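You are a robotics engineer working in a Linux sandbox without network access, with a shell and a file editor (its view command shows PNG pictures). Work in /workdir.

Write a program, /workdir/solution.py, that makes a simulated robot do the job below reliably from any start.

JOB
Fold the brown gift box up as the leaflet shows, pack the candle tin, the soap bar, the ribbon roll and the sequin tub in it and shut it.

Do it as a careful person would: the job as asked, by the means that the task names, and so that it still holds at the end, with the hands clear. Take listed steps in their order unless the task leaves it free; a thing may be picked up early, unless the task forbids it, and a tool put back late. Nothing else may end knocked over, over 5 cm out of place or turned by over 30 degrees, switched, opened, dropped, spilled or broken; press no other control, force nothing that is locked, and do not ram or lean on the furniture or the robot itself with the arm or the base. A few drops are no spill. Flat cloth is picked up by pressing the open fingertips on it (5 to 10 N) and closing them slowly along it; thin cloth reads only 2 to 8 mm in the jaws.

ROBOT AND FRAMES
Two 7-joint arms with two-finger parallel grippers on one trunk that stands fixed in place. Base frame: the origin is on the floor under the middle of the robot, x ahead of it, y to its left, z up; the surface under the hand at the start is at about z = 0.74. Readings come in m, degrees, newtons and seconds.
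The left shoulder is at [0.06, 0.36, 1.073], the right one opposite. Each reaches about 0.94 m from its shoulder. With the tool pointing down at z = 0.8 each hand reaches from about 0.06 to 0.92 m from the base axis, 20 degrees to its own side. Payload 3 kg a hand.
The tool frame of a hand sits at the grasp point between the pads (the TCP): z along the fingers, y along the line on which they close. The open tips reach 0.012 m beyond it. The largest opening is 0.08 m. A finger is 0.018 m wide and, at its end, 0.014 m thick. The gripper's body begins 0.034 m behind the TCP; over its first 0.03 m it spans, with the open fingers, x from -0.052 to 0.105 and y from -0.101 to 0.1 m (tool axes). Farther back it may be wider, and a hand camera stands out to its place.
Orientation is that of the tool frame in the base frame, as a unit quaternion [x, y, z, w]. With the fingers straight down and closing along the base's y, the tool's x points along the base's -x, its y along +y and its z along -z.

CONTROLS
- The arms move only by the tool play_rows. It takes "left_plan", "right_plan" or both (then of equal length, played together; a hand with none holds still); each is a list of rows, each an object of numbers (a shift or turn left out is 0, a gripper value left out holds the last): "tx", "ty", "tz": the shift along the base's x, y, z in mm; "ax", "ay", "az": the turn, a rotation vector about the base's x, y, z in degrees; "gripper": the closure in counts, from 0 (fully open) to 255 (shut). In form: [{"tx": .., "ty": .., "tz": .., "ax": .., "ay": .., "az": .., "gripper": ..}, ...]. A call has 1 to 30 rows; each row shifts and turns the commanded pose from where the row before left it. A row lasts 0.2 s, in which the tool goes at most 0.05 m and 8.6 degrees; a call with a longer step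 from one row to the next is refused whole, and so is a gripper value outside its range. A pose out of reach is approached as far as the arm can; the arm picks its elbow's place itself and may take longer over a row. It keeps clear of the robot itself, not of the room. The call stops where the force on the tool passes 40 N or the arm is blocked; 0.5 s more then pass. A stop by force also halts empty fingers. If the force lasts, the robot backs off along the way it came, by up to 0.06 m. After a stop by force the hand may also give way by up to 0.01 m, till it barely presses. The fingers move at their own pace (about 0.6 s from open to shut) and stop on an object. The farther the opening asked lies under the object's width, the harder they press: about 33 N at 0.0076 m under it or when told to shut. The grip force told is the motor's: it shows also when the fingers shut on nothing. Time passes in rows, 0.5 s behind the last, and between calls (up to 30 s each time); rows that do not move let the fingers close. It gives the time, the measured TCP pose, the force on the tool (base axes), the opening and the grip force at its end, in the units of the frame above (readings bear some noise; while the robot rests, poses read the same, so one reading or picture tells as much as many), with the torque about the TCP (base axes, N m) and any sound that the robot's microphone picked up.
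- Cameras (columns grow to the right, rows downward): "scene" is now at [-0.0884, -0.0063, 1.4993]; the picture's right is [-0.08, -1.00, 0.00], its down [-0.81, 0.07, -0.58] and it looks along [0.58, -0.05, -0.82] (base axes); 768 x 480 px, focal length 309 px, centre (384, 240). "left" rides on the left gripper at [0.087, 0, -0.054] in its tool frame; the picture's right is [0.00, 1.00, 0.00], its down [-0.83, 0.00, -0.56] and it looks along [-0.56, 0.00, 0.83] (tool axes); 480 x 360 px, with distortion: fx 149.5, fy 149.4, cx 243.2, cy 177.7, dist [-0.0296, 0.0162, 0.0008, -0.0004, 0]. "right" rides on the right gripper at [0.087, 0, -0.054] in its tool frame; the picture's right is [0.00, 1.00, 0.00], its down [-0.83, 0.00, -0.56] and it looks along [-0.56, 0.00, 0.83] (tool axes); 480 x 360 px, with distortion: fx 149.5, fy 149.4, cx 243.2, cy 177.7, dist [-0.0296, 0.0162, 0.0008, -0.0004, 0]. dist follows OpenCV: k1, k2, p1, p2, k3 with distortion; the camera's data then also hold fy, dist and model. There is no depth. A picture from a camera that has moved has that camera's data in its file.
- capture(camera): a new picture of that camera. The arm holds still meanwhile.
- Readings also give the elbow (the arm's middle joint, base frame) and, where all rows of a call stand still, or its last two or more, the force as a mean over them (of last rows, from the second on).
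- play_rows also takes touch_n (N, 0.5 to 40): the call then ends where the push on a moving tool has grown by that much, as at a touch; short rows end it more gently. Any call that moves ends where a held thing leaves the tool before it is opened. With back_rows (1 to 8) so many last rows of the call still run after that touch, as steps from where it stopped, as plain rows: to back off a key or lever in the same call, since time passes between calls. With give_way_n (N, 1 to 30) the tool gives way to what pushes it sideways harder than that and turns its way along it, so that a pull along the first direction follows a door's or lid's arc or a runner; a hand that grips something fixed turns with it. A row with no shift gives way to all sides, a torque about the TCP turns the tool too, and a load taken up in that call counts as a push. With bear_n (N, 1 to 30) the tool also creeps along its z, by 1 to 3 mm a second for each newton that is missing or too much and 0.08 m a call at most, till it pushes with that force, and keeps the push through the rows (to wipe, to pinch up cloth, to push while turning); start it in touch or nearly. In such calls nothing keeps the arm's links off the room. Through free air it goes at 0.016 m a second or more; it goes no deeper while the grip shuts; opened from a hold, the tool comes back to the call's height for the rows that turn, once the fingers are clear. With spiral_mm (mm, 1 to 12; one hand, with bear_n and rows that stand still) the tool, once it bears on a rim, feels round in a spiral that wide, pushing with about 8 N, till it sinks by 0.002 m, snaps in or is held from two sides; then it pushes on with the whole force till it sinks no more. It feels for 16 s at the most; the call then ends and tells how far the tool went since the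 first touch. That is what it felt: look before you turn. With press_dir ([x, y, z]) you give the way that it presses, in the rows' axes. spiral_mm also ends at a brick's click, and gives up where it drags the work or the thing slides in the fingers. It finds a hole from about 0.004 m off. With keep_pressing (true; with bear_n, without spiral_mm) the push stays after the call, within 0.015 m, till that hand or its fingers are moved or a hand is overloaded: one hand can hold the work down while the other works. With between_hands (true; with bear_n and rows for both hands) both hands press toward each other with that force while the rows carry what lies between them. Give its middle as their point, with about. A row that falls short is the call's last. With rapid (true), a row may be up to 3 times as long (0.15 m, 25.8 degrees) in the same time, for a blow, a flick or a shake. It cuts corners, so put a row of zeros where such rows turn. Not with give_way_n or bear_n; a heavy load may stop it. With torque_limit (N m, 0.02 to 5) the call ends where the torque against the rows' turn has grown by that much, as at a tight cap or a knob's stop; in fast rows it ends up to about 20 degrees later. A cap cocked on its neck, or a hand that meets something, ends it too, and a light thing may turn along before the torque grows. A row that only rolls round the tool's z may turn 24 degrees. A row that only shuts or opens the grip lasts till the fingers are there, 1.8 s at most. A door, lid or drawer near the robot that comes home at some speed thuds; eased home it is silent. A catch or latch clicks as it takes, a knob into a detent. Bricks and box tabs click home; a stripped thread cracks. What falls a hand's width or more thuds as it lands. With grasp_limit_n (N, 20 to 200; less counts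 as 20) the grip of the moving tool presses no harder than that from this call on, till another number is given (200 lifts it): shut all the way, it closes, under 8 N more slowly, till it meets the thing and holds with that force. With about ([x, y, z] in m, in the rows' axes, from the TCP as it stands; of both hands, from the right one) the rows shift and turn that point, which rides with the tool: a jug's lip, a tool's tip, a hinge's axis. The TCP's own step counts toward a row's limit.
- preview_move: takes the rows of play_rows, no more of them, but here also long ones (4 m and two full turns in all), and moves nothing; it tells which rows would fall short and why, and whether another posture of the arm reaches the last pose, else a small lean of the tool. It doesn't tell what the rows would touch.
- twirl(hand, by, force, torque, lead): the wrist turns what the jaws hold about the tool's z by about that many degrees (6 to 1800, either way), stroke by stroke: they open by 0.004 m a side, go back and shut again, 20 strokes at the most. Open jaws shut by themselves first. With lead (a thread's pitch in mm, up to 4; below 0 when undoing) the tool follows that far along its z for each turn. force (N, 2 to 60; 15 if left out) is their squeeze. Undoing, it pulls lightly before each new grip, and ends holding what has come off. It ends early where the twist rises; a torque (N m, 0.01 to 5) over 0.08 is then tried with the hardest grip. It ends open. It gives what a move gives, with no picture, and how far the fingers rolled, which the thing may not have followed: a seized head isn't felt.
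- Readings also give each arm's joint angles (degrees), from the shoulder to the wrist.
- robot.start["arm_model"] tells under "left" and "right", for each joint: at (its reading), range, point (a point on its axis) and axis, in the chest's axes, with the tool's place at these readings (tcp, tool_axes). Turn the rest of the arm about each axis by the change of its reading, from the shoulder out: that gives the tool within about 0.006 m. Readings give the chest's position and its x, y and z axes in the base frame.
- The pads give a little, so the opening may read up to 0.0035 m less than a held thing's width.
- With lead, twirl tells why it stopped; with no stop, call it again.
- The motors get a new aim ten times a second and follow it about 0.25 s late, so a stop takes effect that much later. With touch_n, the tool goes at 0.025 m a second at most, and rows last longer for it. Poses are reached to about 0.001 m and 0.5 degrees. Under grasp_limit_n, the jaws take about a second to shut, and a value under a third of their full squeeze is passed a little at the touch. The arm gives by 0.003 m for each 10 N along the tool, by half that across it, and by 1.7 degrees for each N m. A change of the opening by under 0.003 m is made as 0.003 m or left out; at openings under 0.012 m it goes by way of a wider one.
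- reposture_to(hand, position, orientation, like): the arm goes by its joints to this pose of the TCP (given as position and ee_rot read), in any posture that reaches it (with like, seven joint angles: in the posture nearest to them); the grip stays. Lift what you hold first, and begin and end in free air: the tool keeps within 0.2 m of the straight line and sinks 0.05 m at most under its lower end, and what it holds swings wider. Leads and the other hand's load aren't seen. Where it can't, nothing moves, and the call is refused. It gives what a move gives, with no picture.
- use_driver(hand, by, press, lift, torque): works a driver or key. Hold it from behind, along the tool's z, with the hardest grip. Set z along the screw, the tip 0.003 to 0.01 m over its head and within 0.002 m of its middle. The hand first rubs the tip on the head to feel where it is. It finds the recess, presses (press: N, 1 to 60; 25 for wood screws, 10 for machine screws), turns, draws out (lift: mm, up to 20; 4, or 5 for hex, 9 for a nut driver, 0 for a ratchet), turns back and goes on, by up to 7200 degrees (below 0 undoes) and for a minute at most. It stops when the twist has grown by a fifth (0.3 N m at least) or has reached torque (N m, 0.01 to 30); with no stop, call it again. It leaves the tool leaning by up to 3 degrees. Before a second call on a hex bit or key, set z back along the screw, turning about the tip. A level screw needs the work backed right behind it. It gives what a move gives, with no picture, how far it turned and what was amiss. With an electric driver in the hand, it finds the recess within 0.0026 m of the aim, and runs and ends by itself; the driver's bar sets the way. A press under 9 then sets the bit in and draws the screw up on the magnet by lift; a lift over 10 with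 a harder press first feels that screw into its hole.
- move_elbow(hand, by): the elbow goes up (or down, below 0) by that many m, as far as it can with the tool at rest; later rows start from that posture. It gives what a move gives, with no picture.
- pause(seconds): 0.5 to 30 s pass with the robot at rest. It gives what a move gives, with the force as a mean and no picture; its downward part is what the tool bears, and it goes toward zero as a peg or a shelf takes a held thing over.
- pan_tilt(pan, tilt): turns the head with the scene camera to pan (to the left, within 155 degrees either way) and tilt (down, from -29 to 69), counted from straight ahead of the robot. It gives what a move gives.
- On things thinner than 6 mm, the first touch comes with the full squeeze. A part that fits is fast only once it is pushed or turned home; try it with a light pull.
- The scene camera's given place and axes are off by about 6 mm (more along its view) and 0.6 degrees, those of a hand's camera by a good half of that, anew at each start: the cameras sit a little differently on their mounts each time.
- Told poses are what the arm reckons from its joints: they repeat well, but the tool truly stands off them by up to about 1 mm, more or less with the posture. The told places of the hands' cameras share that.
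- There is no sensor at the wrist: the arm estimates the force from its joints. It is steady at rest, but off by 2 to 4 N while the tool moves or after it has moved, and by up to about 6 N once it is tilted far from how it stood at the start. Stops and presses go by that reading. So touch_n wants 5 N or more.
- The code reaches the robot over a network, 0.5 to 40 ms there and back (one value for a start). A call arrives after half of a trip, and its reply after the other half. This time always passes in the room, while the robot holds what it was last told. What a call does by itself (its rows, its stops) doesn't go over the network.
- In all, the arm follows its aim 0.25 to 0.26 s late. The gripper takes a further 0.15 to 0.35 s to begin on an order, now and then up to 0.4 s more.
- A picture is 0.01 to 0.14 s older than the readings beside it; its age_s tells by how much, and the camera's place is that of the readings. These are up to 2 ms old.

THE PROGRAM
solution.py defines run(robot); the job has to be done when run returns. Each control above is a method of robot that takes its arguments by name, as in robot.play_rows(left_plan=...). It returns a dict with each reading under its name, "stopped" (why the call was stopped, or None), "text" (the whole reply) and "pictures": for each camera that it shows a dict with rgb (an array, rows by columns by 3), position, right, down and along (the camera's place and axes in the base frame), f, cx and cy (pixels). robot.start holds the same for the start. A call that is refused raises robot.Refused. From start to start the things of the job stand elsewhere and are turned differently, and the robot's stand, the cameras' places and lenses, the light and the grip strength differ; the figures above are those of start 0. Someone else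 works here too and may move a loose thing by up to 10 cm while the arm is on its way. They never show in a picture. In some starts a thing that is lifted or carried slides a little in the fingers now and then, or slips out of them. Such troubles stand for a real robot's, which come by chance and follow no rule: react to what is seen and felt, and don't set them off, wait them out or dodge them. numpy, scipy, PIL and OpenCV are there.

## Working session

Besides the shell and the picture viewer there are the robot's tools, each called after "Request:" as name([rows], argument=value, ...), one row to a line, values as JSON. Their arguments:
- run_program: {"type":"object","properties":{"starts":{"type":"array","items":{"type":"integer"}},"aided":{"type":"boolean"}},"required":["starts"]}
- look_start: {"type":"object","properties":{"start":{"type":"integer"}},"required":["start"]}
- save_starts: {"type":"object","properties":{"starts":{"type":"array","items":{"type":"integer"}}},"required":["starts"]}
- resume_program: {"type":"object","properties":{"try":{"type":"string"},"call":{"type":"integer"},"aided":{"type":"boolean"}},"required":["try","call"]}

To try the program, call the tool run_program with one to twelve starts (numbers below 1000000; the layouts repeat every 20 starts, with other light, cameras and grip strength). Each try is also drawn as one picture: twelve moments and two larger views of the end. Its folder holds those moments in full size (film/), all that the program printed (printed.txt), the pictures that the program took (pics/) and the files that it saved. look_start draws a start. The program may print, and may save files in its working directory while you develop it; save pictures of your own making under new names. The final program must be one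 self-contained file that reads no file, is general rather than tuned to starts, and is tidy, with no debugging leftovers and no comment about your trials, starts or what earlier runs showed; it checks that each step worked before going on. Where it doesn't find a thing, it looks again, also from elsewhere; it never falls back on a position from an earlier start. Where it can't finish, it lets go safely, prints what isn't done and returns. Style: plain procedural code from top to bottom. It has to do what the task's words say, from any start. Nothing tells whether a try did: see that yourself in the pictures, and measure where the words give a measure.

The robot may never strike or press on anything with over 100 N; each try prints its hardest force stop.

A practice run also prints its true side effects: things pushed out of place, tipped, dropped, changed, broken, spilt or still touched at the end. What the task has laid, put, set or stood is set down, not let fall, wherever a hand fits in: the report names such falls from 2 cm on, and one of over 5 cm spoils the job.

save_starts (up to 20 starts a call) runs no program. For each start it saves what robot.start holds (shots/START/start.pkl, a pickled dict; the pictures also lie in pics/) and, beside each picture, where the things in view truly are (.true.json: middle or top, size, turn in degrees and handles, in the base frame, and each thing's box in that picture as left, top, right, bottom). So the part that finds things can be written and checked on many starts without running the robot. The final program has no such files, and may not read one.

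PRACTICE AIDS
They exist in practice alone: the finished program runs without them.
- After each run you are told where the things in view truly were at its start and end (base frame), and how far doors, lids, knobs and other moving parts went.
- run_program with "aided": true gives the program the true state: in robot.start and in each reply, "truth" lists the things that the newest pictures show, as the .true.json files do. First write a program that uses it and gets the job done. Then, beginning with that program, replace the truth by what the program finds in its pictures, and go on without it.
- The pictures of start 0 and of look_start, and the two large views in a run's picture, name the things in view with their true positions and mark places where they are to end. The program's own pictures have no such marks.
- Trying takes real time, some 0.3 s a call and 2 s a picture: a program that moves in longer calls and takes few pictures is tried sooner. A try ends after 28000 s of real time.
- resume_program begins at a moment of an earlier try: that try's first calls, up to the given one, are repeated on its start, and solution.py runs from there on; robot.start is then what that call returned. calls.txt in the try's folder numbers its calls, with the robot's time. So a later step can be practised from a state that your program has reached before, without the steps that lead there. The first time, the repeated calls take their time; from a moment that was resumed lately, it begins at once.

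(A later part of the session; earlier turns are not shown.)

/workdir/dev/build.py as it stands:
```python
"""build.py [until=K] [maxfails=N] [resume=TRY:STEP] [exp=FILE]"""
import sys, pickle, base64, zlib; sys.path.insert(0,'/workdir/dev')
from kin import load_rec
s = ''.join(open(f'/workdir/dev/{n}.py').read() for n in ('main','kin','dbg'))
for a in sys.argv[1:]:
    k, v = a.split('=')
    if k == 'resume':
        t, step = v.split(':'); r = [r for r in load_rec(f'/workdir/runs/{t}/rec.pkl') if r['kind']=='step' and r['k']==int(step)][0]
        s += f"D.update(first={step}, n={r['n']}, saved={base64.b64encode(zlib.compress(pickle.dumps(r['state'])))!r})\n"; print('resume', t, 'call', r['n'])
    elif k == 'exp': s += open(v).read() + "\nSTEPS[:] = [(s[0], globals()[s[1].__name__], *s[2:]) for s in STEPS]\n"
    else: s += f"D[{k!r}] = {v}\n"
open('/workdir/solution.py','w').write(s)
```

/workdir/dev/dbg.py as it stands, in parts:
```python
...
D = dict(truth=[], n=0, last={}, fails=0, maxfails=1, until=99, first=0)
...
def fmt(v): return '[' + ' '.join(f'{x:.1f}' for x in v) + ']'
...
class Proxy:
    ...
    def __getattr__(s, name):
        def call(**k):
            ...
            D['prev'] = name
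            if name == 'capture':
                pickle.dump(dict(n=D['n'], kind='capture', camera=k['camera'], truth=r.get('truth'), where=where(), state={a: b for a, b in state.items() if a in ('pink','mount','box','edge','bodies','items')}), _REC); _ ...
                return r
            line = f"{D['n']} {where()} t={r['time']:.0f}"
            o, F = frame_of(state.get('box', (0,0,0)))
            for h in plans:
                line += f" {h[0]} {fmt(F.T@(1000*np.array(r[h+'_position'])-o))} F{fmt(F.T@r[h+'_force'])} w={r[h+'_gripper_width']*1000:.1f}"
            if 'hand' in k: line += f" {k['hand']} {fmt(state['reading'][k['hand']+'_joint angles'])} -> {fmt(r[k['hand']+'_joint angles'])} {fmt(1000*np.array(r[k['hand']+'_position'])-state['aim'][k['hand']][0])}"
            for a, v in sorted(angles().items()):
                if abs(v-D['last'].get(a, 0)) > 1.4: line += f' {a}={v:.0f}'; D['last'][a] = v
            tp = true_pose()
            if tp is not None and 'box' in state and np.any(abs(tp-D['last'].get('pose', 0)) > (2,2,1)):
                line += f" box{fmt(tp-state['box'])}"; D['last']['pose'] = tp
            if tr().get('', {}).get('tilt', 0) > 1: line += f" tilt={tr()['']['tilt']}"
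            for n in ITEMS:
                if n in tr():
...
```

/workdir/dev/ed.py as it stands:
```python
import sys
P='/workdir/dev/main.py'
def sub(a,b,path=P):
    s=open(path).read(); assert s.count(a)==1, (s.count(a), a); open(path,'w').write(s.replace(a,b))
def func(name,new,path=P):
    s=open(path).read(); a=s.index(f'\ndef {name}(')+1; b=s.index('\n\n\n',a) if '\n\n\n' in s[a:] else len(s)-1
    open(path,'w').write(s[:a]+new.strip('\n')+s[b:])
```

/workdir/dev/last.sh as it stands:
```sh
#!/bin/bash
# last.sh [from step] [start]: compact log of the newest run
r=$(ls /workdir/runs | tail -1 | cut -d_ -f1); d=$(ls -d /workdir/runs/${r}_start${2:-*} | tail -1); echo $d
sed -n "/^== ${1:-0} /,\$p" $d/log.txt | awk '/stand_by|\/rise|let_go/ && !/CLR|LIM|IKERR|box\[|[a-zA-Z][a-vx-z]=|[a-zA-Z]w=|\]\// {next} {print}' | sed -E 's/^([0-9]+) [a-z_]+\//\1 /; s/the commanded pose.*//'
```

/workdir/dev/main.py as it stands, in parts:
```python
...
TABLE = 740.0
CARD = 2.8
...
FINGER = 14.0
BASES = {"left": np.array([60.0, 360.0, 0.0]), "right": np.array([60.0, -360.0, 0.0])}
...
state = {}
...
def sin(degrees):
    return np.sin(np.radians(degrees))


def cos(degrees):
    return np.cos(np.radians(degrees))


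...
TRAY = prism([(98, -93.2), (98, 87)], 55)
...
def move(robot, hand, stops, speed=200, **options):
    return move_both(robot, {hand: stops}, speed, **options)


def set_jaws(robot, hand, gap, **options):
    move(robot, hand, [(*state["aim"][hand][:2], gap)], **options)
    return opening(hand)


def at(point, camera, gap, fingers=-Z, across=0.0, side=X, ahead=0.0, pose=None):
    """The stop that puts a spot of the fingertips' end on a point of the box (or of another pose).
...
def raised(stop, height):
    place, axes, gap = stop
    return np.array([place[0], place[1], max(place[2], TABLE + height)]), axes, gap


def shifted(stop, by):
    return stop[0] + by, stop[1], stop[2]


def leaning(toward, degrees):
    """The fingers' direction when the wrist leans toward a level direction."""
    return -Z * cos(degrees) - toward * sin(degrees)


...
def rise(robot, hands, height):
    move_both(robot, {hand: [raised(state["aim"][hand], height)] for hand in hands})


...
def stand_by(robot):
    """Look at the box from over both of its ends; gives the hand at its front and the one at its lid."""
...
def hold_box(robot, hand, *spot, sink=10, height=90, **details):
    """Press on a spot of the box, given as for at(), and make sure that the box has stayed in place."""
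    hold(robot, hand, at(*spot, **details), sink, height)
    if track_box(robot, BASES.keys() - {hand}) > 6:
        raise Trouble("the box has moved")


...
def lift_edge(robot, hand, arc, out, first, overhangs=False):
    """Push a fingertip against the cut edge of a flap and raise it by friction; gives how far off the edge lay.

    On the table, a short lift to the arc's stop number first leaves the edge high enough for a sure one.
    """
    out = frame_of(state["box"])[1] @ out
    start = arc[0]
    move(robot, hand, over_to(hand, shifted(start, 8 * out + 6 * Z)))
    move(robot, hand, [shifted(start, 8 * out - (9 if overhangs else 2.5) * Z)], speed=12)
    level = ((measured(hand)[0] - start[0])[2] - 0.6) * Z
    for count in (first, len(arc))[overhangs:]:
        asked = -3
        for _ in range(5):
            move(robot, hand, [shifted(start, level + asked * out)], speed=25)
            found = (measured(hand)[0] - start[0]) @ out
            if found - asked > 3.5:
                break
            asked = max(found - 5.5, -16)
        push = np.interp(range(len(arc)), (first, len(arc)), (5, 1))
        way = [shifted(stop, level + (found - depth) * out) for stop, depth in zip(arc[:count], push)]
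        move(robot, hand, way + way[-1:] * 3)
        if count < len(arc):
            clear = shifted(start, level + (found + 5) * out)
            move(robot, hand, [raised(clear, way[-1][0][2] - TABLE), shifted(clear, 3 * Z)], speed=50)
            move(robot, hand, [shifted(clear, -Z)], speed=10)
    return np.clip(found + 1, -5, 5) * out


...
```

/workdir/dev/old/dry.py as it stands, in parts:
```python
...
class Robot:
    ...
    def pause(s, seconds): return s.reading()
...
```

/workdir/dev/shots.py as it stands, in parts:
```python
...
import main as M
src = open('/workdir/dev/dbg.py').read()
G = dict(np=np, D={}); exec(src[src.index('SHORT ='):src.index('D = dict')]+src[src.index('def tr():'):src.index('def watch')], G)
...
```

```bash
cd /workdir && for r in 019 021 029; do echo "-- $r"; grep -B2 -m2 "passed its limit" runs/${r}_start8/log.txt | cut -c1-200; done; echo; for r in 024 025 026 027; do echo "-- $r";  cut -c1-150 runs/${r}_start8/log.txt | sed 's/Lbe=-2 //' | head -24; done
```

```text
-- 019
held t=49.6 l [-27.2 319.5  42.7] F[-6.2 33.6  6.6] w=0.0 flap=107 | box [ 4.7 -5.5  2. ] -1 0
  rest t=51.3 l [-29.5 355.1  39.8] F[-0.6  1.7 -1.5] w=0.0 flap=62 | box [ 3.6 -0.5  2. ] -1 0 CLR -13 8.10 8.20
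  !! ['stops so far: 1, the hardest at 51 N', 'stopped in row 7 (left hand): the force on the tool passed its limit at 51 N (the readings are from after the stop) (hand on the other arm); the commande
--
  !! ['stops so far: 1, the hardest at 51 N']
  rest t=55.3 l [-29.3 353.6  39.3] F[-0.   1.9 -0.6] w=0.0 flap=63 | box [ 10.1 -28.4   2. ] -1 0 CLR -22 8.10 8.20
  !! ['stops so far: 2, the hardest at 54 N', 'stopped in row 11 (left hand): the force on the tool passed its limit at 54 N (the readings are from after the stop) (hand on the other arm); the command
-- 021
drag 0 6 20 t=23.7 r [ 0.2 34.  15.6] F[-0.9  5.5 12.1] w=0.0  | box [0.5 3.3 1. ] -1 0
hold t=26.2 r [ 0.3 30.7 15.5] F[-6.9 -4.3 26.4] w=0.0  | box [ 0.5 -1.5  1. ] -1 0
  !! ['stops so far: 1, the hardest at 40 N', 'stopped in row 8 (right hand): the force on the tool passed its limit at 40 N (the readings are from after the stop); the commanded pose is now the measu
--
rot -5 t=60.8 l [ 18.  228.1  14.6] F[-9.8  4.3 15.4] w=0.0  | box [3.7 0.5 1. ] -4 0 CLR 26 8.18 8.18
[552.9 -81.   -3.8]
  !! ['stops so far: 2, the hardest at 40 N', 'stopped in row 3 (left hand): the force on the tool passed its limit at 40 N (the readings are from after the stop); the commanded pose is now the measur
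-- 029
edge -7.4 -2.9 t=277.0 l [ 55.5 368.4  12.1] F[-2.1 13.1  4.8] w=0.0 Lbe=87 Ls=89 Lw=89 Rbe=91 Rs=89 Rw=89 in=90 top=90 | box [ 0.4 -1.7  2. ] -2 0
lifted t=279.5 l [ 55.  359.   28.9] F[-1.6  1.2  0.4] w=0.0 Lbe=87 Ls=89 Lw=89 Rbe=91 Rs=89 Rw=89 in=90 top=90 | box [-0.6 -2.7  2. ] -2 0
  !! ['stopped in row 5 (left hand): the force on the tool passed its limit at 48 N (the readings are from after the stop); the commanded pose is now the measured one']

-- 024
hold t=96.6 l [ 0.1 99.7 14.6] F[ 1.4  0.6 14. ] w=79.7 Ls=74 Rs=71 | box [ 0.1 -0.5  1. ] -1 0
nudged t=101.1 r [111.1 -69.9  51.3] F[ 2.2 -2.2  0.7] w=0.0 Ls=74 Rfe=94 Rs=92 | box [ 0.1 -0.5  1. ] -1 0
nudge done t=102.3 r [130.  -69.8  89.5] F[ 0.2 -0.6  0.6] w=0.0 Ls=74 Rfe=94 Rs=79 | box [ 0.1 -0.5  1. ] -1 0
nudged t=107.0 r [-111.6  -69.5   50.6] F[-1.2 -0.3 -0.3] w=0.0 Lfe=90 Ls=92 Rs=79 | box [-0.9  0.5  1. ] -1 0 CLR 37 8.18 8.19
nudge done t=108.1 r [-130.9  -69.8   89.5] F[-0.4  0.3  0.8] w=0.0 Lfe=90 Ls=80 Rs=79 | box [-0.9  0.5  1. ] -1 0
hold t=113.9 l [-44.9  70.4  14.5] F[ 0.6  2.  19.8] w=80.0 Lfe=90 Ls=80 Rfe=94 Rs=79 | box [-0.9  0.5  1. ] -1 0
table t=116.8 r [  25.2 -240.5   13.4] F[-3.3 -3.1  6.8] w=31.7 Lfe=90 Ls=80 Rfe=94 Rs=79 | box [-0.3  0.1  1. ] -1 0
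edge -3.0 -0.6 t=117.9 r [  25.4 -232.    13.7] F[ 0.6 -9.5  3.3] w=30.7 Lfe=90 Ls=80 Rfe=94 Rs=79 | box [-0.3  0.1  1. ] -1 0
edge -6.1 -1.4 t=118.6 r [  25.5 -231.2   13.7] F[ -0.2 -13.7   3.8] w=30.1 Lfe=90 Ls=80 Rfe=94 Rs=79 | box [-0.3  0.1  1. ] -1 0
lifted t=122.2 r [  25.5 -213.9   65.8] F[ 2.7 -5.4 -0.5] w=31.4 Lfe=90 Ls=80 Rfe=94 Rs=79 fw=18 in=11 top=12 | box [-0.3  2.1  1. ] -1 0
rest t=124.5 r [  25.  -236.1   13.4] F[-3.5 -0.3  7. ] w=31.7 Lfe=90 Ls=80 Rfe=94 Rs=79 fw=2 | box [-0.3  2.1  1. ] -1 0
edge -3.0 -2.3 t=125.5 r [  24.7 -230.3   13.6] F[-1.4 -2.2  3.1] w=31.7 Lfe=90 Ls=80 Rfe=94 Rs=79 fw=2 | box [-0.3  2.1  1. ] -1 0
edge -7.8 -3.3 t=126.2 r [  24.5 -229.3   13.6] F[-1.6 -9.8  4.4] w=30.4 Lfe=90 Ls=80 Rfe=94 Rs=79 fw=2 | box [-0.3  2.1  1. ] -1 0
lifted t=132.5 r [  24.3 -182.9  101.7] F[-0.2 -1.5 -2. ] w=31.7 Lfe=90 Ls=80 Rfe=94 Rs=79 fw=46 in=8 top=9 | box [-0.3  2.1  1. ] -1 0
wall t=133.5 r [  24.5 -167.7  104.1] F[-0.6 -3.   3.1] w=31.7 Lfe=90 Ls=80 Rfe=94 Rs=79 fw=56 in=8 top=9 | box [-0.3  2.1  1. ] -1 0
wall t=134.6 r [  24.2 -142.4  107.8] F[-1.8 -0.8  0.3] w=31.7 Lfe=90 Ls=80 Rfe=94 Rs=79 fw=72 in=7 top=8 | box [-0.3  2.1  1. ] -1 0
wall t=135.9 r [  24.1 -109.9  107.5] F[ 0.4 -3.8 -1.1] w=31.7 Lfe=96 Ls=80 Rfe=96 Rs=79 fw=91 in=6 top=7 | box [-0.3  2.1  1. ] -1 0
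wall t=137.1 r [ 24.3 -91.8  96.8] F[-2.1 -3.3  3.4] w=31.7 Lfe=114 Ls=80 Rfe=111 Rs=79 fw=94 in=13 top=22 | box [-0.3  2.1  1. ] -1 0
wall t=138.2 r [ 25.1 -80.6  76.6] F[-0.3  0.1  8.5] w=32.3 Lfe=105 Ls=80 Rfe=106 Rs=79 fw=93 in=14 top=52 | box [-0.3  2.1  1. ] -1 0
roll t=139.1 r [ 25.3 -81.2  70.2] F[-1.7  0.9 12. ] w=32.6 Lfe=106 Ls=82 Rfe=108 Rs=82 fw=90 in=14 top=64 | box [-0.3  2.1  1. ] -1 0 CLR 37 8
roll t=140.2 r [ 25.2 -78.9  61. ] F[-0.5  2.6 10.4] w=32.6 Lfe=108 Ls=91 Rfe=112 Rs=92 fw=91 in=13 top=85 | box [-0.3  2.1  1. ] -1 0 CLR 31 8
roll t=141.1 r [ 25.5 -78.4  61.5] F[-8.8 -1.5 34.2] w=32.6 Lfe=108 Ls=91 Rfe=111 Rs=92 fw=91 in=14 top=85 | box [-0.3  2.1  1. ] -1 0 CLR 25 8
  !! ['stopped in row 2 (right hand): the force on the tool passed its limit at 53 N (the readings are from after the stop); the commanded pose is now
roll t=141.9 r [ 26.7 -76.6  63.7] F[ 0.2 -2.1  5.7] w=32.0 Lfe=106 Ls=90 Rfe=109 Rs=90 fw=91 in=9 top=85 | box [0.7 3.2 1. ] 0 0 CLR 22 8.18 8
-- 025
close 27 18 t=150.3 r [ 24.8 -84.6  38.4] F[-0.4 -0.1  2.2] w=20.2 Lfe=90 Ls=90 Rs=90 fw=90 in=62 top=97 | box [ 0.7 -0.8  1. ] -1 0 CLR 23 8.1
6.6
close 29 14 t=151.6 r [ 23.8 -87.7  38.8] F[ 0.1  1.5 -0.8] w=19.5 Lfe=90 Ls=90 Rs=90 fw=89 in=64 top=96 | box [-0.2 -2.9  2. ] -2 0 CLR 23 8.1
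16.6
close 30 10 t=153.0 r [ 24.5 -89.   40.5] F[-1.4  3.2  1.7] w=18.2 Lfe=90 Ls=89 Rs=89 fw=89 in=71 top=91 | box [ 0.8 -3.8  2. ] -1 1 CLR 22 8.1
28.3
close 30 6 t=154.3 r [ 24.5 -89.1  40.5] F[-1.6  2.9  1.9] w=17.9 Lfe=90 Ls=89 Rs=89 fw=89 in=71 top=91 | box [ 0.8 -3.8  2. ] -1 1 CLR 22 8.18
27.6
close 28 6 t=155.6 r [ 24.4 -89.5  39.5] F[-1.7  2.7  3.3] w=17.9 Lfe=90 Ls=89 Rs=89 fw=89 in=72 top=90 | box [ 0.8 -3.8  2. ] -1 0 CLR 22 8.18
28.0
close 25 6 t=157.0 r [ 24.5 -89.5  39. ] F[-3.4  2.1  9.9] w=17.9 Lfe=90 Ls=89 Rs=89 fw=89 in=74 top=89 | box [ 0.8 -3.8  1. ] -1 0 CLR 23 8.18
27.7
close 25 30 t=158.7 r [ 25.  -80.4  34.6] F[ 0.5 -2.4  0.8] w=30.7 Lfe=91 Ls=89 Rs=89 fw=90 in=63 top=85 | box [ 0.8 -1.8  2. ] -1 0 CLR 23 8.1
2.4
end t=158.7 Lfe=91 Ls=89 Rs=89 fw=90 in=63 top=85 | box [ 0.8 -1.8  2. ] -1 0
-- 026
close 25 42 t=160.3 r [ 24.3 -73.4  35.7] F[-0.7  0.4  1.6] w=41.9 Ls=89 Rs=89 fw=87 in=58 top=81 | box [-0.3  1.6  1. ] -1 0 CLR 24 8.18 8.10
0.1
close 14 42 t=162.2 r [ 24.6 -73.4  23.8] F[-0.8 -0.9  1.4] w=41.9 Ls=89 Rs=89 fw=88 in=60 top=80 | box [-0.2  0.6  1. ] -1 0 CLR 24 8.18 8.22
1.1
close 14 32 t=164.0 r [ 23.6 -78.2  23.8] F[-0.9  1.1  0.2] w=33.0 Ls=89 Rs=89 fw=88 in=72 top=81 | box [-0.2 -0.4  2. ] -2 0 CLR 23 8.18 8.18
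2.5
  !! ['stopped in row 3 (right hand): the held thing left the tool; the commanded pose is now the measured one']
close 14 24 t=164.8 r [ 24.2 -82.5  23.7] F[-1.2  1.  -0.1] w=23.4 Ls=89 Rs=89 fw=89 in=75 top=88 | box [-0.2  0.6  2. ] -1 0 CLR 23 8.18 8.18
1.6
close 14 18 t=166.4 r [ 25.1 -84.3  25.8] F[ 0.7 -0.9 -0.3] w=20.8 Ls=89 Rs=89 fw=89 in=82 top=84 | box [ 0.8 -0.4  2. ] -1 1 CLR 24 8.18 8.18
10.5
close 14 12 t=167.9 r [ 25.  -87.2  26.1] F[ 2.7 -1.2  0.5] w=16.0 Ls=88 Rs=88 fw=89 in=97 top=74 | box [ 0.8 -1.4  2. ] -1 1 CLR 23 8.18 8.18
15.9
close 14 0 t=169.4 r [ 24.7 -88.2  25.3] F[ 0.1 -1.1 -1.7] w=9.3 Ls=88 Rs=88 fw=90 in=108 top=72 | box [0.8 0.6 2. ] -1 0 CLR 24 8.18 8.18
31.0
close 14 0 t=171.0 r [ 24.8 -88.1  25.4] F[ 0.2 -0.9 -1.7] w=9.3 Ls=88 Rs=88 fw=90 in=108 top=72 | box [0.8 0.6 2. ] -1 0 CLR 24 8.18 8.18
31.2
close 14 30 t=172.9 r [ 25.2 -78.4  25.7] F[-0.7 -0.   0. ] w=30.1 Ls=88 Rs=88 fw=90 in=104 top=76 | box [0.7 2.6 2. ] -1 0 CLR 23 8.18 8.18
0.0
end t=172.9 Ls=88 Rs=88 fw=90 in=104 top=76 | box [0.7 2.6 2. ] -1 0
-- 027
close 14 12 t=174.9 r [ 25.2 -88.1  25.7] F[-0.7 -0.2 -0.9] w=12.2 Ls=88 Rs=88 fw=90 in=103 top=76 | box [0.2 0.1 2. ] -1 0 CLR 24 8.18 8.18
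close 12 12 t=176.0 r [ 25.2 -88.2  23.5] F[ 0.2  0.  -0.2] w=12.2 Ls=89 Rs=89 fw=90 in=102 top=77 | box [0.2 0.1 1. ] -1 0 CLR 24 8.18 8.18
close 10 12 t=177.1 r [ 25.4 -88.1  23.1] F[-0.2 -0.5  3.1] w=12.2 Ls=89 Rs=89 fw=90 in=99 top=80 | box [0.2 0.1 1. ] -1 0 CLR 24 8.18 8.18
  !! ['heard: click, click']
close 8 12 t=178.3 r [ 25.7 -87.9  23. ] F[-1.5 -1.4  6.4] w=12.2 Ls=89 Rs=89 fw=90 in=99 top=80 | box [0.2 0.1 1. ] -1 0 CLR 23 8.18 8.18
close 6 12 t=179.4 r [ 25.7 -87.9  23. ] F[-1.3 -0.4 10.7] w=12.2 Ls=89 Rs=89 fw=90 in=99 top=80 | box [0.2 0.1 1. ] -1 0 CLR 23 8.18 8.18
close 4 12 t=180.5 r [ 25.4 -87.8  23. ] F[-2.9 -0.9 15. ] w=12.2 Ls=89 Rs=89 fw=90 in=97 top=82 | box [0.2 0.1 1. ] -1 0 CLR 23 8.18 8.18
close 2 12 t=181.7 r [ 25.4 -87.6  22.5] F[-4.5 -1.  19.3] w=12.5 Ls=89 Rs=89 fw=90 in=93 top=86 | box [0.2 0.1 1. ] -1 0 CLR 22 8.18 8.18
close 0 12 t=182.8 r [ 25.9 -87.4  22.2] F[-5.9 -2.  22.9] w=12.8 Ls=89 Rs=89 fw=90 in=90 top=90 | box [0.2 0.1 1. ] -1 0 CLR 23 8.18 8.18
close 20 12 t=184.5 r [ 24.9 -88.5  31.7] F[-0.6 -1.8 -0.5] w=12.2 Ls=89 Rs=89 fw=90 in=90 top=90 | box [0.2 0.1 1. ] -1 0 CLR 22 8.18 8.18
close 20 30 t=186.1 r [ 24.9 -88.5  31.7] F[-0.9 -2.  -0.7] w=30.1 Ls=89 Rs=89 fw=90 in=90 top=90 | box [0.2 0.1 2. ] -1 0 CLR 25 8.18 8.10
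close 70 30 t=189.0 r [ 25.1 -88.2  81.8] F[-0.2 -0.8  0.8] w=30.1 Ls=89 Rs=89 fw=90 in=90 top=90 | box [0.2 0.1 2. ] -1 0 CLR 24 8.18 8.10
time: 189.0
left_position: [0.4604, -0.0023, 0.7549]
left_ee_rot: [0.008, 1.0, 0.0, 0.002]
left_force: [-0.2, 1.4, 0.1]
left_mean force: [-0.36, 1.57, 0.04]
left_torque: [-0.13, -0.07, 0.02]
left_gripper_width: 0.08
left_grasp_force: 0.0
left_joint angles: [36.1, 33.1, 5.1, 126.7, -8.7, 20.2, 47.5]
left_elbow: [0.251, 0.212, 1.2931]
right_position: [0.528, -0.1619, 0.8218]
right_ee_rot: [0.013, 1.0, -0.001, 0.001]
```

```bash
cd /workdir && dev/py - <<'E'
from ed import *
sub('''            move(robot, hand, [raised(clear, way[-1][0][2] - TABLE), shifted(clear, 3 * Z)], speed=50)
''','''            move(robot, hand, way[:1:-1] + [raised(clear, way[2][0][2] - TABLE), shifted(clear, 3 * Z)], speed=50)
''')
sub('''            if 'hand' in k: line''','''            for h in BASES.keys()-plans:
                if np.linalg.norm(np.array(r[h+'_force'])-D['last'].get(h, 0)) > 5: line += f" (hold F{fmt(F.T@r[h+'_force'])})"; D['last'][h] = np.array(r[h+'_force'])
            for h in plans: D['last'][h] = np.array(r[h+'_force'])
            if 'hand' in k: line''','/workdir/dev/dbg.py')
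E
python3 dev/build.py resume=046_start8:9
```

```text
resume 046_start8 call 165
```

Request:
resume_program(try="046_start8", call=165, aided=true)

```text
start 8: the program ran to its end; ended at 339 s after 35 calls; force stops 1, the hardest at 42 N; side effects: none; picture: runs/047_start8/film.png
truly, at the start (base frame, m): brown gift box middle [0.542, -0.087, 0.741], turned -1.0 degrees; candle tin middle [0.615, -0.406, 0.753], turned -20.0 degrees; brown gift box inside top [0.542, -0.085, 0.743], turned -1.0 degrees; soap bar middle [0.544, -0.508, 0.752], turned -123.0 degrees; ribbon roll middle [0.587, 0.372, 0.75], turned 12.0 degrees; sequin tub middle [0.688, 0.34, 0.752], turned -95.0 degrees; brown gift box lid flap middle [0.548, 0.253, 0.741], turned to 0.0 degrees (shut 90.0, open 0.0); brown gift box lid middle [0.546, 0.144, 0.741], turned to 0.0 degrees (shut 90.0, open 0.0); brown gift box inner wall middle [0.54, -0.264, 0.741], turned to -0.0 degrees (shut 90.0, open 0.0); brown gift box left lid wing middle [0.433, 0.15, 0.741], turned to 0.0 degrees (shut 90.0, open 0.0); brown gift box wall top middle [0.54, -0.235, 0.741], turned to -0.0 degrees (shut 90.0, open 0.0); brown gift box front wall middle [0.541, -0.205, 0.741], turned to -0.0 degrees (shut 90.0, open 0.0); brown gift box right lid wing middle [0.659, 0.146, 0.741], turned to 0.0 degrees (shut 90.0, open 0.0); brown gift box back wall middle [0.544, 0.031, 0.741], turned to -0.0 degrees (shut 90.0, open 0.0); brown gift box left front ear middle [0.418, -0.202, 0.741], turned to -0.0 degrees (shut 90.0, open 0.0); brown gift box right front ear middle [0.664, -0.206, 0.741], turned to -0.0 degrees (shut 90.0, open 0.0)
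truly, at the end (base frame, m): brown gift box middle [0.498, 0.043, 0.741], turned 1.0 degrees; candle tin middle [0.615, -0.406, 0.753], turned -20.0 degrees; brown gift box inside top [0.498, 0.045, 0.743], turned 1.0 degrees; soap bar middle [0.544, -0.508, 0.752], turned -123.0 degrees; ribbon roll middle [0.585, 0.485, 0.75], turned 13.0 degrees; sequin tub middle [0.693, 0.484, 0.752], turned -95.0 degrees; brown gift box inner wall middle [0.5, -0.08, 0.815], turned to 20.1 degrees (shut 90.0, open 0.0); brown gift box wall top middle [0.5, -0.083, 0.786], turned to 26.3 degrees (shut 90.0, open 0.0); brown gift box front wall middle [0.499, -0.066, 0.762], turned to 50.9 degrees (shut 90.0, open 0.0); brown gift box right front ear middle [0.572, -0.05, 0.773], turned to 79.4 degrees (shut 90.0, open 0.0); brown gift box left side middle [0.397, 0.041, 0.768], turned to 80.6 degrees (shut 90.0, open 0.0); brown gift box left back ear middle [0.393, 0.159, 0.767], turned to -3.9 degrees (shut 90.0, open 0.0); brown gift box left front ear middle [0.427, -0.052, 0.772], turned to 79.8 degrees (shut 90.0, open 0.0); brown gift box back wall middle [0.496, 0.161, 0.741], turned to 0.0 degrees (shut 90.0, open 0.0); brown gift box right side middle [0.599, 0.044, 0.768], turned to 80.1 degrees (shut 90.0, open 0.0); brown gift box right back ear middle [0.597, 0.162, 0.768], turned to -0.5 degrees (shut 90.0, open 0.0)
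truly, parts that move: brown gift box lid flap turns from 90 (shut) to 0 (open) degrees: 0 at the start, 0 to 0 on the way, 0 at the end; brown gift box lid turns from 90 (shut) to 0 (open) degrees: 0 at the start, 0 to 0 on the way, 0 at the end; brown gift box inner wall turns from 90 (shut) to 0 (open) degrees: -0 at the start, -0 to 43.5 on the way, 20.1 at the end; brown gift box left lid wing turns from 90 (shut) to 0 (open) degrees: 0 at the start, 0 to 0 on the way, 0 at the end; brown gift box wall top turns from 90 (shut) to 0 (open) degrees: -0 at the start, -0 to 53.3 on the way, 26.3 at the end; brown gift box front wall turns from 90 (shut) to 0 (open) degrees: -0 at the start, -0 to 92.6 on the way, 50.9 at the end; brown gift box right lid wing turns from 90 (shut) to 0 (open) degrees: 0 at the start, 0 to 0 on the way, 0 at the end; brown gift box back wall turns from 90 (shut) to 0 (open) degrees: -0 at the start, -0 to -0 on the way, 0 at the end
```

```bash
cd /workdir && dev/last.sh 9
```

```text
/workdir/runs/047_start8
== 9 roll_front_wall
166 rise t=290 l [-4.0 147.3 119.3] F[-0.7 1.0 -1.5] w=80.0 r [-61.6 -89.3 120.1] F[1.5 -1.0 0.2] w=40.0 Lbe=-4 Lfe=77 Ls=80 Rfe=76 box[0.4 0.4 0.1]
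168 stand_by t=293 l [19.4 299.8 162.6] F[-0.3 1.2 0.5] w=80.0 Rs=79
  track moved 1.0 pose [497.4 -28.2 -0.4] err [-0.9 0.3 0.0] Lfe=77 Ls=80 Rfe=76
174 hold t=303 l [-45.6 103.6 23.1] F[-0.9 1.7 -1.1] w=80.0
175 hold t=304 l [-45.3 105.2 14.4] F[0.9 2.7 21.8] w=80.0
  track moved 1.1 pose [497.9 -28.9 -0.5] err [-0.4 -0.1 -0.1] Lbe=-4 Lfe=77 Ls=80
177 lift_edge t=309 r [24.7 -246.5 19.7] F[0.5 -1.1 0.6] w=43.8
178 lift_edge t=310 r [24.4 -246.2 13.9] F[-4.1 -2.6 5.9] w=43.5
179 lift_edge t=311 r [24.3 -237.7 14.1] F[-1.8 -8.2 1.9] w=42.9
180 lift_edge t=312 r [25.1 -236.6 14.2] F[0.1 -13.3 1.3] w=41.9
181 lift_edge t=315 r [25.2 -219.3 67.4] F[0.9 -9.3 1.5] w=42.9 fw=14 in=14 top=17
182 lift_edge t=318 r [23.7 -241.3 16.9] F[1.6 -0.6 -0.6] w=43.8 fw=0 in=1 top=4
183 lift_edge t=320 r [24.3 -241.4 14.0] F[-0.7 -1.4 2.0] w=43.8
184 lift_edge t=320 r [24.4 -237.3 14.1] F[-0.6 -5.6 -0.1] w=43.2
185 lift_edge t=321 r [25.0 -236.0 14.0] F[1.0 -12.8 0.5] w=41.9
186 lift_edge t=326 r [24.4 -195.9 91.3] F[-1.6 -4.1 3.6] w=43.2 fw=37 in=11 top=16
187 roll_front_wall t=327 r [24.5 -178.8 96.4] F[-1.7 -3.8 3.5] w=43.2 in=15 top=30
188 roll_front_wall t=329 r [24.2 -138.4 105.1] F[-0.9 -3.5 1.7] w=43.5 Lfe=82 Ls=77 Rfe=81 fw=63 in=11 top=35
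189 roll_front_wall t=330 r [24.4 -101.2 99.5] F[0.2 -2.8 1.9] w=43.8 Lfe=93 Rfe=94 fw=89 in=9 top=31
190 roll_front_wall t=331 r [24.7 -86.3 83.3] F[0.3 1.3 4.1] w=44.2 Lfe=103 Ls=78 Rfe=104 fw=92 in=14 top=46
191 roll_front_wall t=333 r [24.6 -77.3 69.8] F[-2.4 -5.7 12.6] w=36.8 Lfe=108 Ls=82 Rfe=110 Rs=82 in=29 top=53
192 roll_front_wall t=334 r [24.8 -77.8 67.4] F[-3.6 -11.4 22.6] w=39.0 in=44 top=47
193 roll_front_wall t=335 r [25.8 -77.9 68.2] F[1.2 -0.7 3.9] w=40.0 (hold F[-1.2 3.8 3.8]) Lfe=97 Rfe=97 in=42 top=49
  !! ['stopped in row 3 (right hand): the force on the tool passed its limit at 42 N (the readings are from after the stop); 
== TROUBLE a hand met something
195 rise t=337 l [-45.5 106.9 128.7] F[-1.6 2.3 0.5] w=80.0 in=40
196 set_jaws t=338 r [25.8 -77.1 67.8] F[0.0 -2.1 3.9] w=49.6 box[1.5 5.5 0.8]
197 rise t=339 r [25.1 -77.8 127.5] F[-0.4 -0.2 -0.9] w=49.9 Lfe=80 Rfe=79 Rs=80 fw=51 in=20 top=26 box[-0.3 71.5 1.4]
== end {'in': 20.1, 'top': 26.3, 'fw': 50.9, 'Rfe': 79.4, 'Ls': 80.6, 'Lbe': -3.9, 'Lfe': 79.8, 'bw': 0.0, 'Rs': 80.1, 'Rbe': -0.5}
```

```bash
cd /workdir && dev/py - <<'E'
from ed import *
func('roll_front_wall','''
def roll_front_wall(robot):
    """Raise the front wall, roll its inner half over the ears and press the tabs home.

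    The inner half is curled before the wall is upright, since a wall pushed past upright levers the ears into its way.
    """
    def face(wall, curl, reach):
        angles = np.array([wall, wall + curl / 2, wall + curl, wall + curl - 90])
        lengths = np.array([53.1, 7.1, reach, CARD / 2])
        return np.array([25, -91.8 - lengths @ cos(angles), CARD / 2 + lengths @ sin(angles)])

    def push(wall, curl, reach, lean):
        return at(face(wall, curl, reach), -X, 44, leaning(-Y, lean), 22 + FINGER, Y)

    def squeeze(wall, curl, reach, lean):
        point = face(wall, curl, reach)
        gap = ((point[1] + 93.2) * sin(wall) + point[2] * cos(wall)) / sin(wall + lean)
        return at(point, -X, gap, leaning(-Y, lean), gap / 2, Y)

    front, back = stand_by(robot)
    hold_box(robot, back, (-45, 105, CARD), -X, 80)
    state["bodies"].pop("front wall", None)
    arc = [push(a, a, 51, -2) for a in np.linspace(0, 19, 12)]
    arc += [push(*angles, 51, -2) for angles in np.linspace((19, 19), (25, 45), 10)[1:]]
    lift_edge(robot, front, arc, -Y, 12)
    for stage in ((35, 52, 44, 0), (60, 60, 42, 6), (65, 85, 41, 12), (68, 105, 40, 15)):
        move(robot, front, [push(*stage)], speed=50)
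    for stage in ((70, 105, 27, 22), (86, 98, 27, 25), (86, 110, 29, 24), (86, 120, 31, 20), (86, 130, 34, 15),
                  (87, 140, 37, 10), (87, 150, 40, 5), (88, 160, 41, 0), (88, 170, 41, 0), (89, 180, 41, 0)):
        move(robot, front, [squeeze(*stage)] * 3, speed=30)
    thickness = set_jaws(robot, front, 0)
    if 7 < thickness < 12:
        set_jaws(robot, front, 13)
        move(robot, front, [at((25, -88.3, 0), -X, 13)] * 4, speed=10)
        move(robot, front, [at((25, -88.3, 20), -X, 13)], speed=50)
    set_jaws(robot, front, thickness + 25)
    rise(robot, [front], 90)
    if state["clicks"] >= 2:
        state["bodies"]["tray"] = TRAY
    return state["clicks"] >= 2
''')
E
python3 dev/build.py resume=046_start8:9
```

```text
resume 046_start8 call 165
```

Request:
resume_program(try="046_start8", call=165, aided=true)

```text
start 8: the program ran to its end; ended at 343 s after 37 calls; force stops 1, the hardest at 53 N; side effects: none; picture: runs/048_start8/film.png
truly, at the start (base frame, m): brown gift box middle [0.542, -0.087, 0.741], turned -1.0 degrees; candle tin middle [0.615, -0.406, 0.753], turned -20.0 degrees; brown gift box inside top [0.542, -0.085, 0.743], turned -1.0 degrees; soap bar middle [0.544, -0.508, 0.752], turned -123.0 degrees; ribbon roll middle [0.587, 0.372, 0.75], turned 12.0 degrees; sequin tub middle [0.688, 0.34, 0.752], turned -95.0 degrees; brown gift box lid flap middle [0.548, 0.253, 0.741], turned to 0.0 degrees (shut 90.0, open 0.0); brown gift box lid middle [0.546, 0.144, 0.741], turned to 0.0 degrees (shut 90.0, open 0.0); brown gift box inner wall middle [0.54, -0.264, 0.741], turned to -0.0 degrees (shut 90.0, open 0.0); brown gift box left lid wing middle [0.433, 0.15, 0.741], turned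 to 0.0 degrees (shut 90.0, open 0.0); brown gift box wall top middle [0.54, -0.235, 0.741], turned to -0.0 degrees (shut 90.0, open 0.0); brown gift box front wall middle [0.541, -0.205, 0.741], turned to -0.0 degrees (shut 90.0, open 0.0); brown gift box right lid wing middle [0.659, 0.146, 0.741], turned to 0.0 degrees (shut 90.0, open 0.0); brown gift box back wall middle [0.544, 0.031, 0.741], turned to -0.0 degrees (shut 90.0, open 0.0); brown gift box left front ear middle [0.418, -0.202, 0.741], turned to -0.0 degrees (shut 90.0, open 0.0); brown gift box right front ear middle [0.664, -0.206, 0.741], turned to -0.0 degrees (shut 90.0, open 0.0)
truly, at the end (base frame, m): brown gift box middle [0.498, 0.039, 0.742], turned 1.0 degrees; candle tin middle [0.615, -0.406, 0.753], turned -20.0 degrees; brown gift box inside top [0.498, 0.04, 0.743], turned 1.0 degrees; soap bar middle [0.544, -0.508, 0.752], turned -123.0 degrees; ribbon roll middle [0.585, 0.485, 0.75], turned 13.0 degrees; sequin tub middle [0.693, 0.484, 0.752], turned -95.0 degrees; brown gift box inner wall middle [0.499, -0.082, 0.82], turned to 1.5 degrees (shut 90.0, open 0.0); brown gift box wall top middle [0.499, -0.081, 0.79], turned to 28.9 degrees (shut 90.0, open 0.0); brown gift box front wall middle [0.499, -0.067, 0.764], turned to 58.3 degrees (shut 90.0, open 0.0); brown gift box right front ear middle [0.578, -0.051, 0.777], turned to 85.0 degrees (shut 90.0, open 0.0); brown gift box left side middle [0.391, 0.038, 0.766], turned to 68.1 degrees (shut 90.0, open 0.0); brown gift box left back ear middle [0.388, 0.155, 0.765], turned to -3.9 degrees (shut 90.0, open 0.0); brown gift box left front ear middle [0.42, -0.054, 0.777], turned to 83.5 degrees (shut 90.0, open 0.0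); brown gift box back wall middle [0.497, 0.157, 0.742], turned to -0.0 degrees (shut 90.0, open 0.0); brown gift box right side middle [0.604, 0.04, 0.766], turned to 68.2 degrees (shut 90.0, open 0.0); brown gift box right back ear middle [0.603, 0.157, 0.766], turned to -0.5 degrees (shut 90.0, open 0.0)
truly, parts that move: brown gift box lid flap turns from 90 (shut) to 0 (open) degrees: 0 at the start, 0 to 0 on the way, 0 at the end; brown gift box lid turns from 90 (shut) to 0 (open) degrees: 0 at the start, 0 to 0 on the way, -0 at the end; brown gift box inner wall turns from 90 (shut) to 0 (open) degrees: -0 at the start, -0 to 14.9 on the way, 1.5 at the end; brown gift box left lid wing turns from 90 (shut) to 0 (open) degrees: 0 at the start, 0 to 0 on the way, 0 at the end; brown gift box wall top turns from 90 (shut) to 0 (open) degrees: -0 at the start, -0 to 57 on the way, 28.9 at the end; brown gift box front wall turns from 90 (shut) to 0 (open) degrees: -0 at the start, -0 to 104.6 on the way, 58.3 at the end; brown gift box right lid wing turns from 90 (shut) to 0 (open) degrees: 0 at the start, 0 to 0 on the way, 0 at the end; brown gift box back wall turns from 90 (shut) to 0 (open) degrees: -0 at the start, -0 to -0 on the way, -0 at the end
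```

```bash
cd /workdir && dev/last.sh 9 | tail -n +16
```

```text
185 lift_edge t=322 r [25.6 -236.8 14.1] F[1.8 -11.6 0.2] w=42.2
186 lift_edge t=327 r [25.2 -197.6 91.4] F[0.9 -5.4 0.5] w=43.2 fw=41 in=9 top=10
187 roll_front_wall t=328 r [24.9 -180.2 96.4] F[1.0 -5.3 3.7] w=43.2 in=15 top=25
188 roll_front_wall t=330 r [25.1 -136.7 102.3] F[-1.0 -4.1 2.1] w=43.5 Lfe=85 Ls=76 Rfe=85 fw=75 in=8 top=19
189 roll_front_wall t=331 r [25.2 -115.5 85.2] F[0.3 -2.0 3.9] w=43.8 Lfe=96 Rfe=96 fw=92
190 roll_front_wall t=332 r [25.8 -105.6 70.5] F[0.1 2.7 9.4] w=44.5 Lfe=105 Rfe=106 Rs=77 in=12 top=48
191 roll_front_wall t=333 r [25.5 -100.1 69.0] F[1.6 -1.9 3.0] w=33.6 Ls=78 fw=93 in=9
192 roll_front_wall t=335 r [25.5 -87.2 65.4] F[1.2 -6.0 3.8] w=36.2 Lfe=136 Ls=69 Rfe=147 Rs=73 fw=102 in=8
193 roll_front_wall t=336 r [25.8 -84.8 62.3] F[-4.3 -3.4 15.8] w=37.4 Lfe=143 Rs=70 fw=104 top=55
194 roll_front_wall t=337 r [25.7 -83.6 62.7] F[-4.4 -6.5 26.9] w=37.8 Lfe=147 in=6 top=57
195 roll_front_wall t=338 r [27.3 -81.7 65.6] F[2.1 -2.6 6.8] w=34.6 (hold F[-3.1 -1.4 5.2]) Lfe=143 Rfe=144 top=55 box[2.7 1.9 0.5]
  !! ['stopped in row 2 (right hand): the force on the tool passed its limit at 53 N (the readings are from after the stop); 
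== TROUBLE a hand met something
196 set_jaws t=339 l [-45.2 105.4 14.6] F[0.5 0.8 3.5] w=80.0 Lfe=141 Rfe=141
198 set_jaws t=342 r [26.5 -83.4 67.1] F[2.3 -1.9 0.5] w=47.7 Lfe=130 Rfe=130 Rs=68 fw=101 top=50 box[1.7 10.6 0.6]
199 rise t=343 r [26.9 -83.4 126.5] F[1.4 -0.4 -0.4] w=47.7 Lfe=84 Rfe=85 fw=58 in=2 top=29 box[0.3 67.0 1.1]
== end {'in': 1.5, 'top': 28.9, 'fw': 58.3, 'Rfe': 85.0, 'Ls': 68.1, 'Lbe': -3.9, 'Lfe': 83.5, 'bw': -0.0, 'Rs': 68.2, 'Rbe': -0.5}
```

```bash
cd /workdir && dev/py - <<'E'
from ed import *
sub('''    arc += [push(*angles, 51, -2) for angles in np.linspace((19, 19), (25, 45), 10)[1:]]
    lift_edge(robot, front, arc, -Y, 12)
    for stage in ((35, 52, 44, 0), (60, 60, 42, 6), (65, 85, 41, 12), (68, 105, 40, 15)):''','''    arc += [push(*stage) for stage in np.linspace((19, 19, 51, -2), (30, 32, 51, -8), 9)[1:]]
    lift_edge(robot, front, arc, -Y, 12)
    for stage in ((30, 42, 50, -20), (30, 60, 48, -22), (33, 82, 46, -22), (40, 102, 44, -12), (54, 105, 43, 2), (68, 105, 42, 15)):''')
E
python3 dev/build.py resume=046_start8:9
```

```text
resume 046_start8 call 165
```

Request:
resume_program(try="046_start8", call=165, aided=true)

```text
start 8: the program ran to its end; ended at 343 s after 37 calls; force stops 1, the hardest at 44 N; side effects: none; picture: runs/049_start8/film.png
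truly, at the start (base frame, m): brown gift box middle [0.542, -0.087, 0.741], turned -1.0 degrees; candle tin middle [0.615, -0.406, 0.753], turned -20.0 degrees; brown gift box inside top [0.542, -0.085, 0.743], turned -1.0 degrees; soap bar middle [0.544, -0.508, 0.752], turned -123.0 degrees; ribbon roll middle [0.587, 0.372, 0.75], turned 12.0 degrees; sequin tub middle [0.688, 0.34, 0.752], turned -95.0 degrees; brown gift box lid flap middle [0.548, 0.253, 0.741], turned to 0.0 degrees (shut 90.0, open 0.0); brown gift box lid middle [0.546, 0.144, 0.741], turned to 0.0 degrees (shut 90.0, open 0.0); brown gift box inner wall middle [0.54, -0.264, 0.741], turned to -0.0 degrees (shut 90.0, open 0.0); brown gift box left lid wing middle [0.433, 0.15, 0.741], turned to 0.0 degrees (shut 90.0, open 0.0); brown gift box wall top middle [0.54, -0.235, 0.741], turned to -0.0 degrees (shut 90.0, open 0.0); brown gift box front wall middle [0.541, -0.205, 0.741], turned to -0.0 degrees (shut 90.0, open 0.0); brown gift box right lid wing middle [0.659, 0.146, 0.741], turned to 0.0 degrees (shut 90.0, open 0.0); brown gift box back wall middle [0.544, 0.031, 0.741], turned to -0.0 degrees (shut 90.0, open 0.0); brown gift box left front ear middle [0.418, -0.202, 0.741], turned to -0.0 degrees (shut 90.0, open 0.0); brown gift box right front ear middle [0.664, -0.206, 0.741], turned to -0.0 degrees (shut 90.0, open 0.0)
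truly, at the end (base frame, m): brown gift box middle [0.498, 0.039, 0.742], turned 1.0 degrees; candle tin middle [0.615, -0.406, 0.753], turned -20.0 degrees; brown gift box inside top [0.498, 0.04, 0.743], turned 1.0 degrees; soap bar middle [0.544, -0.508, 0.752], turned -123.0 degrees; ribbon roll middle [0.585, 0.485, 0.75], turned 13.0 degrees; sequin tub middle [0.693, 0.484, 0.752], turned -95.0 degrees; brown gift box inner wall middle [0.5, -0.091, 0.81], turned to 3.1 degrees (shut 90.0, open 0.0); brown gift box wall top middle [0.5, -0.092, 0.781], turned to 47.6 degrees (shut 90.0, open 0.0); brown gift box front wall middle [0.499, -0.073, 0.76], turned to 42.4 degrees (shut 90.0, open 0.0); brown gift box right front ear middle [0.572, -0.055, 0.772], turned to 76.6 degrees (shut 90.0, open 0.0); brown gift box left side middle [0.397, 0.037, 0.768], turned to 80.6 degrees (shut 90.0, open 0.0); brown gift box left back ear middle [0.393, 0.155, 0.767], turned to -3.9 degrees (shut 90.0, open 0.0); brown gift box left front ear middle [0.426, -0.057, 0.772], turned to 77.4 degrees (shut 90.0, open 0.0); brown gift box back wall middle [0.496, 0.157, 0.742], turned to -0.0 degrees (shut 90.0, open 0.0); brown gift box right side middle [0.599, 0.04, 0.768], turned to 80.2 degrees (shut 90.0, open 0.0); brown gift box right back ear middle [0.597, 0.158, 0.768], turned to -0.5 degrees (shut 90.0, open 0.0)
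truly, parts that move: brown gift box lid flap turns from 90 (shut) to 0 (open) degrees: 0 at the start, 0 to 0 on the way, 0 at the end; brown gift box lid turns from 90 (shut) to 0 (open) degrees: 0 at the start, 0 to 0 on the way, 0 at the end; brown gift box inner wall turns from 90 (shut) to 0 (open) degrees: -0 at the start, -0 to 15.1 on the way, 3.1 at the end; brown gift box left lid wing turns from 90 (shut) to 0 (open) degrees: 0 at the start, 0 to 0 on the way, 0 at the end; brown gift box wall top turns from 90 (shut) to 0 (open) degrees: -0 at the start, -0 to 91.4 on the way, 47.6 at the end; brown gift box front wall turns from 90 (shut) to 0 (open) degrees: -0 at the start, -0 to 82.6 on the way, 42.4 at the end; brown gift box right lid wing turns from 90 (shut) to 0 (open) degrees: 0 at the start, 0 to 0 on the way, 0 at the end; brown gift box back wall turns from 90 (shut) to 0 (open) degrees: -0 at the start, -0 to -0 on the way, -0 at the end
```

```bash
cd /workdir && dev/last.sh 9 | tail -n +12
```

```text
181 lift_edge t=317 r [25.3 -220.9 66.8] F[-0.3 -9.0 -0.1] w=42.9 fw=14 in=14 top=16
182 lift_edge t=321 r [25.2 -243.1 17.0] F[-1.4 -0.9 -0.8] w=43.8 fw=1 in=1 top=4
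183 lift_edge t=322 r [25.9 -243.0 13.9] F[-1.9 -1.1 2.6] w=43.8
184 lift_edge t=323 r [24.8 -237.8 13.9] F[-0.9 -8.2 0.0] w=42.9
185 lift_edge t=323 r [25.0 -237.3 13.8] F[0.0 -13.4 -1.3] w=42.2
186 lift_edge t=328 r [24.8 -199.8 95.3] F[1.9 -3.5 -1.6] w=43.5 fw=38 in=9 top=12
187 roll_front_wall t=329 r [24.6 -190.4 105.7] F[1.4 -6.1 0.8] w=42.9 fw=40 in=10 top=14
188 roll_front_wall t=330 r [24.7 -172.6 109.1] F[-2.3 -5.6 5.0] w=43.2 fw=34 in=15 top=36
189 roll_front_wall t=331 r [24.8 -149.3 106.4] F[-0.7 -2.6 2.2] w=43.5 top=63
190 roll_front_wall t=333 r [24.6 -132.5 91.7] F[1.5 -3.5 -0.1] w=43.5 in=12 top=88
191 roll_front_wall t=334 r [25.0 -118.7 80.5] F[-1.1 -3.5 1.8] w=43.5 Lfe=82 Rfe=84 fw=48 top=91
192 roll_front_wall t=334 r [24.9 -104.3 68.7] F[-1.1 -2.7 2.8] w=43.8 Lfe=101 Rfe=103 Rs=79 fw=62
193 roll_front_wall t=336 r [24.8 -100.5 68.4] F[0.9 -2.0 2.2] w=33.9 Lfe=96 Rfe=97 fw=68 in=8 top=86
194 roll_front_wall t=337 r [25.0 -87.0 72.1] F[-5.5 -7.5 21.8] w=36.2 Lfe=98 Rfe=99 fw=83 top=70
195 roll_front_wall t=338 r [26.5 -85.8 72.6] F[1.7 -2.5 2.5] w=37.1 (hold F[1.3 1.8 2.9]) Lfe=93 Rfe=95 fw=80 box[1.6 3.1 0.5]
  !! ['stopped in row 4 (right hand): the force on the tool passed its limit at 44 N (the readings are from after the stop); 
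== TROUBLE a hand met something
197 rise t=340 l [-45.5 106.8 128.7] F[-1.2 -0.3 -0.8] w=80.0 Ls=81
198 set_jaws t=342 r [26.2 -85.8 73.6] F[0.9 -1.6 1.1] w=46.7 Lfe=88 Rfe=89 fw=78 box[1.1 10.0 0.8]
199 rise t=343 r [25.8 -85.9 128.3] F[-0.1 -1.9 -2.6] w=46.7 Lfe=77 Rfe=77 fw=42 in=3 top=48 box[0.1 67.0 1.4]
== end {'in': 3.1, 'top': 47.6, 'fw': 42.4, 'Rfe': 76.6, 'Ls': 80.6, 'Lbe': -3.9, 'Lfe': 77.4, 'bw': -0.0, 'Rs': 80.2, 'Rbe': -0.5}
```

```bash
cd /workdir && cat > /tmp/e.py <<'E'
def crease(robot, hand, hinge, out, length, camera, final, lean=0, overhangs=False):
    hinge = np.array([*hinge, 0.0])
    def corner(reach, height, angle):
        fingers = leaning(camera, np.interp(angle, (10, 90), (lean / 3, lean))) + np.interp(angle, (20, 90), (0.03, -0.15)) * out
        return at(hinge + reach * out + height * Z, camera, 0, fingers, -FINGER, out, 9)
    arc = [corner(length * cos(a), length * sin(a), a) for a in range(0, 61, 4)]
    offset = lift_edge(robot, hand, arc, out, 7, overhangs)
    way = [corner(length * cos(a) + CARD / 2, length * sin(a) - 10, a) for a in (75, 90)]
    f = lambda a: shifted(corner((length - 10) * cos(a) + CARD / 2 * sin(a), (length - 10) * sin(a) + CARD / 2 * (1 - cos(a)), a), offset)
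    move(robot, hand, [shifted(stop, offset) for stop in way], speed=50)
    for final, dwell in ((151, 18), (151, 80), (160, 18), (168, 18), (176, 18), (184, 18)) if out[0] > 0 else ((168, 3), (168, 18), (176,18), (176, 80)):
        move(robot, hand, [f(a) for a in np.linspace(105, final, 5)] + [f(final)] * 2, speed=80)
        F = np.linalg.norm(state['reading'][hand+'_force'])
        state['reading'] = robot.pause(seconds=dwell/5)
        move(robot, hand, [f(a) for a in (140, 120, 100, 72)] + [f(72)]*4, speed=80)
        if F > 24: break
    state['reading'] = robot.pause(seconds=20)
    rise(robot, [hand], 90)
    return True
E
python3 dev/build.py resume=044_start8:6 exp=/tmp/e.py until=7
```

```text
resume 044_start8 call 71
```

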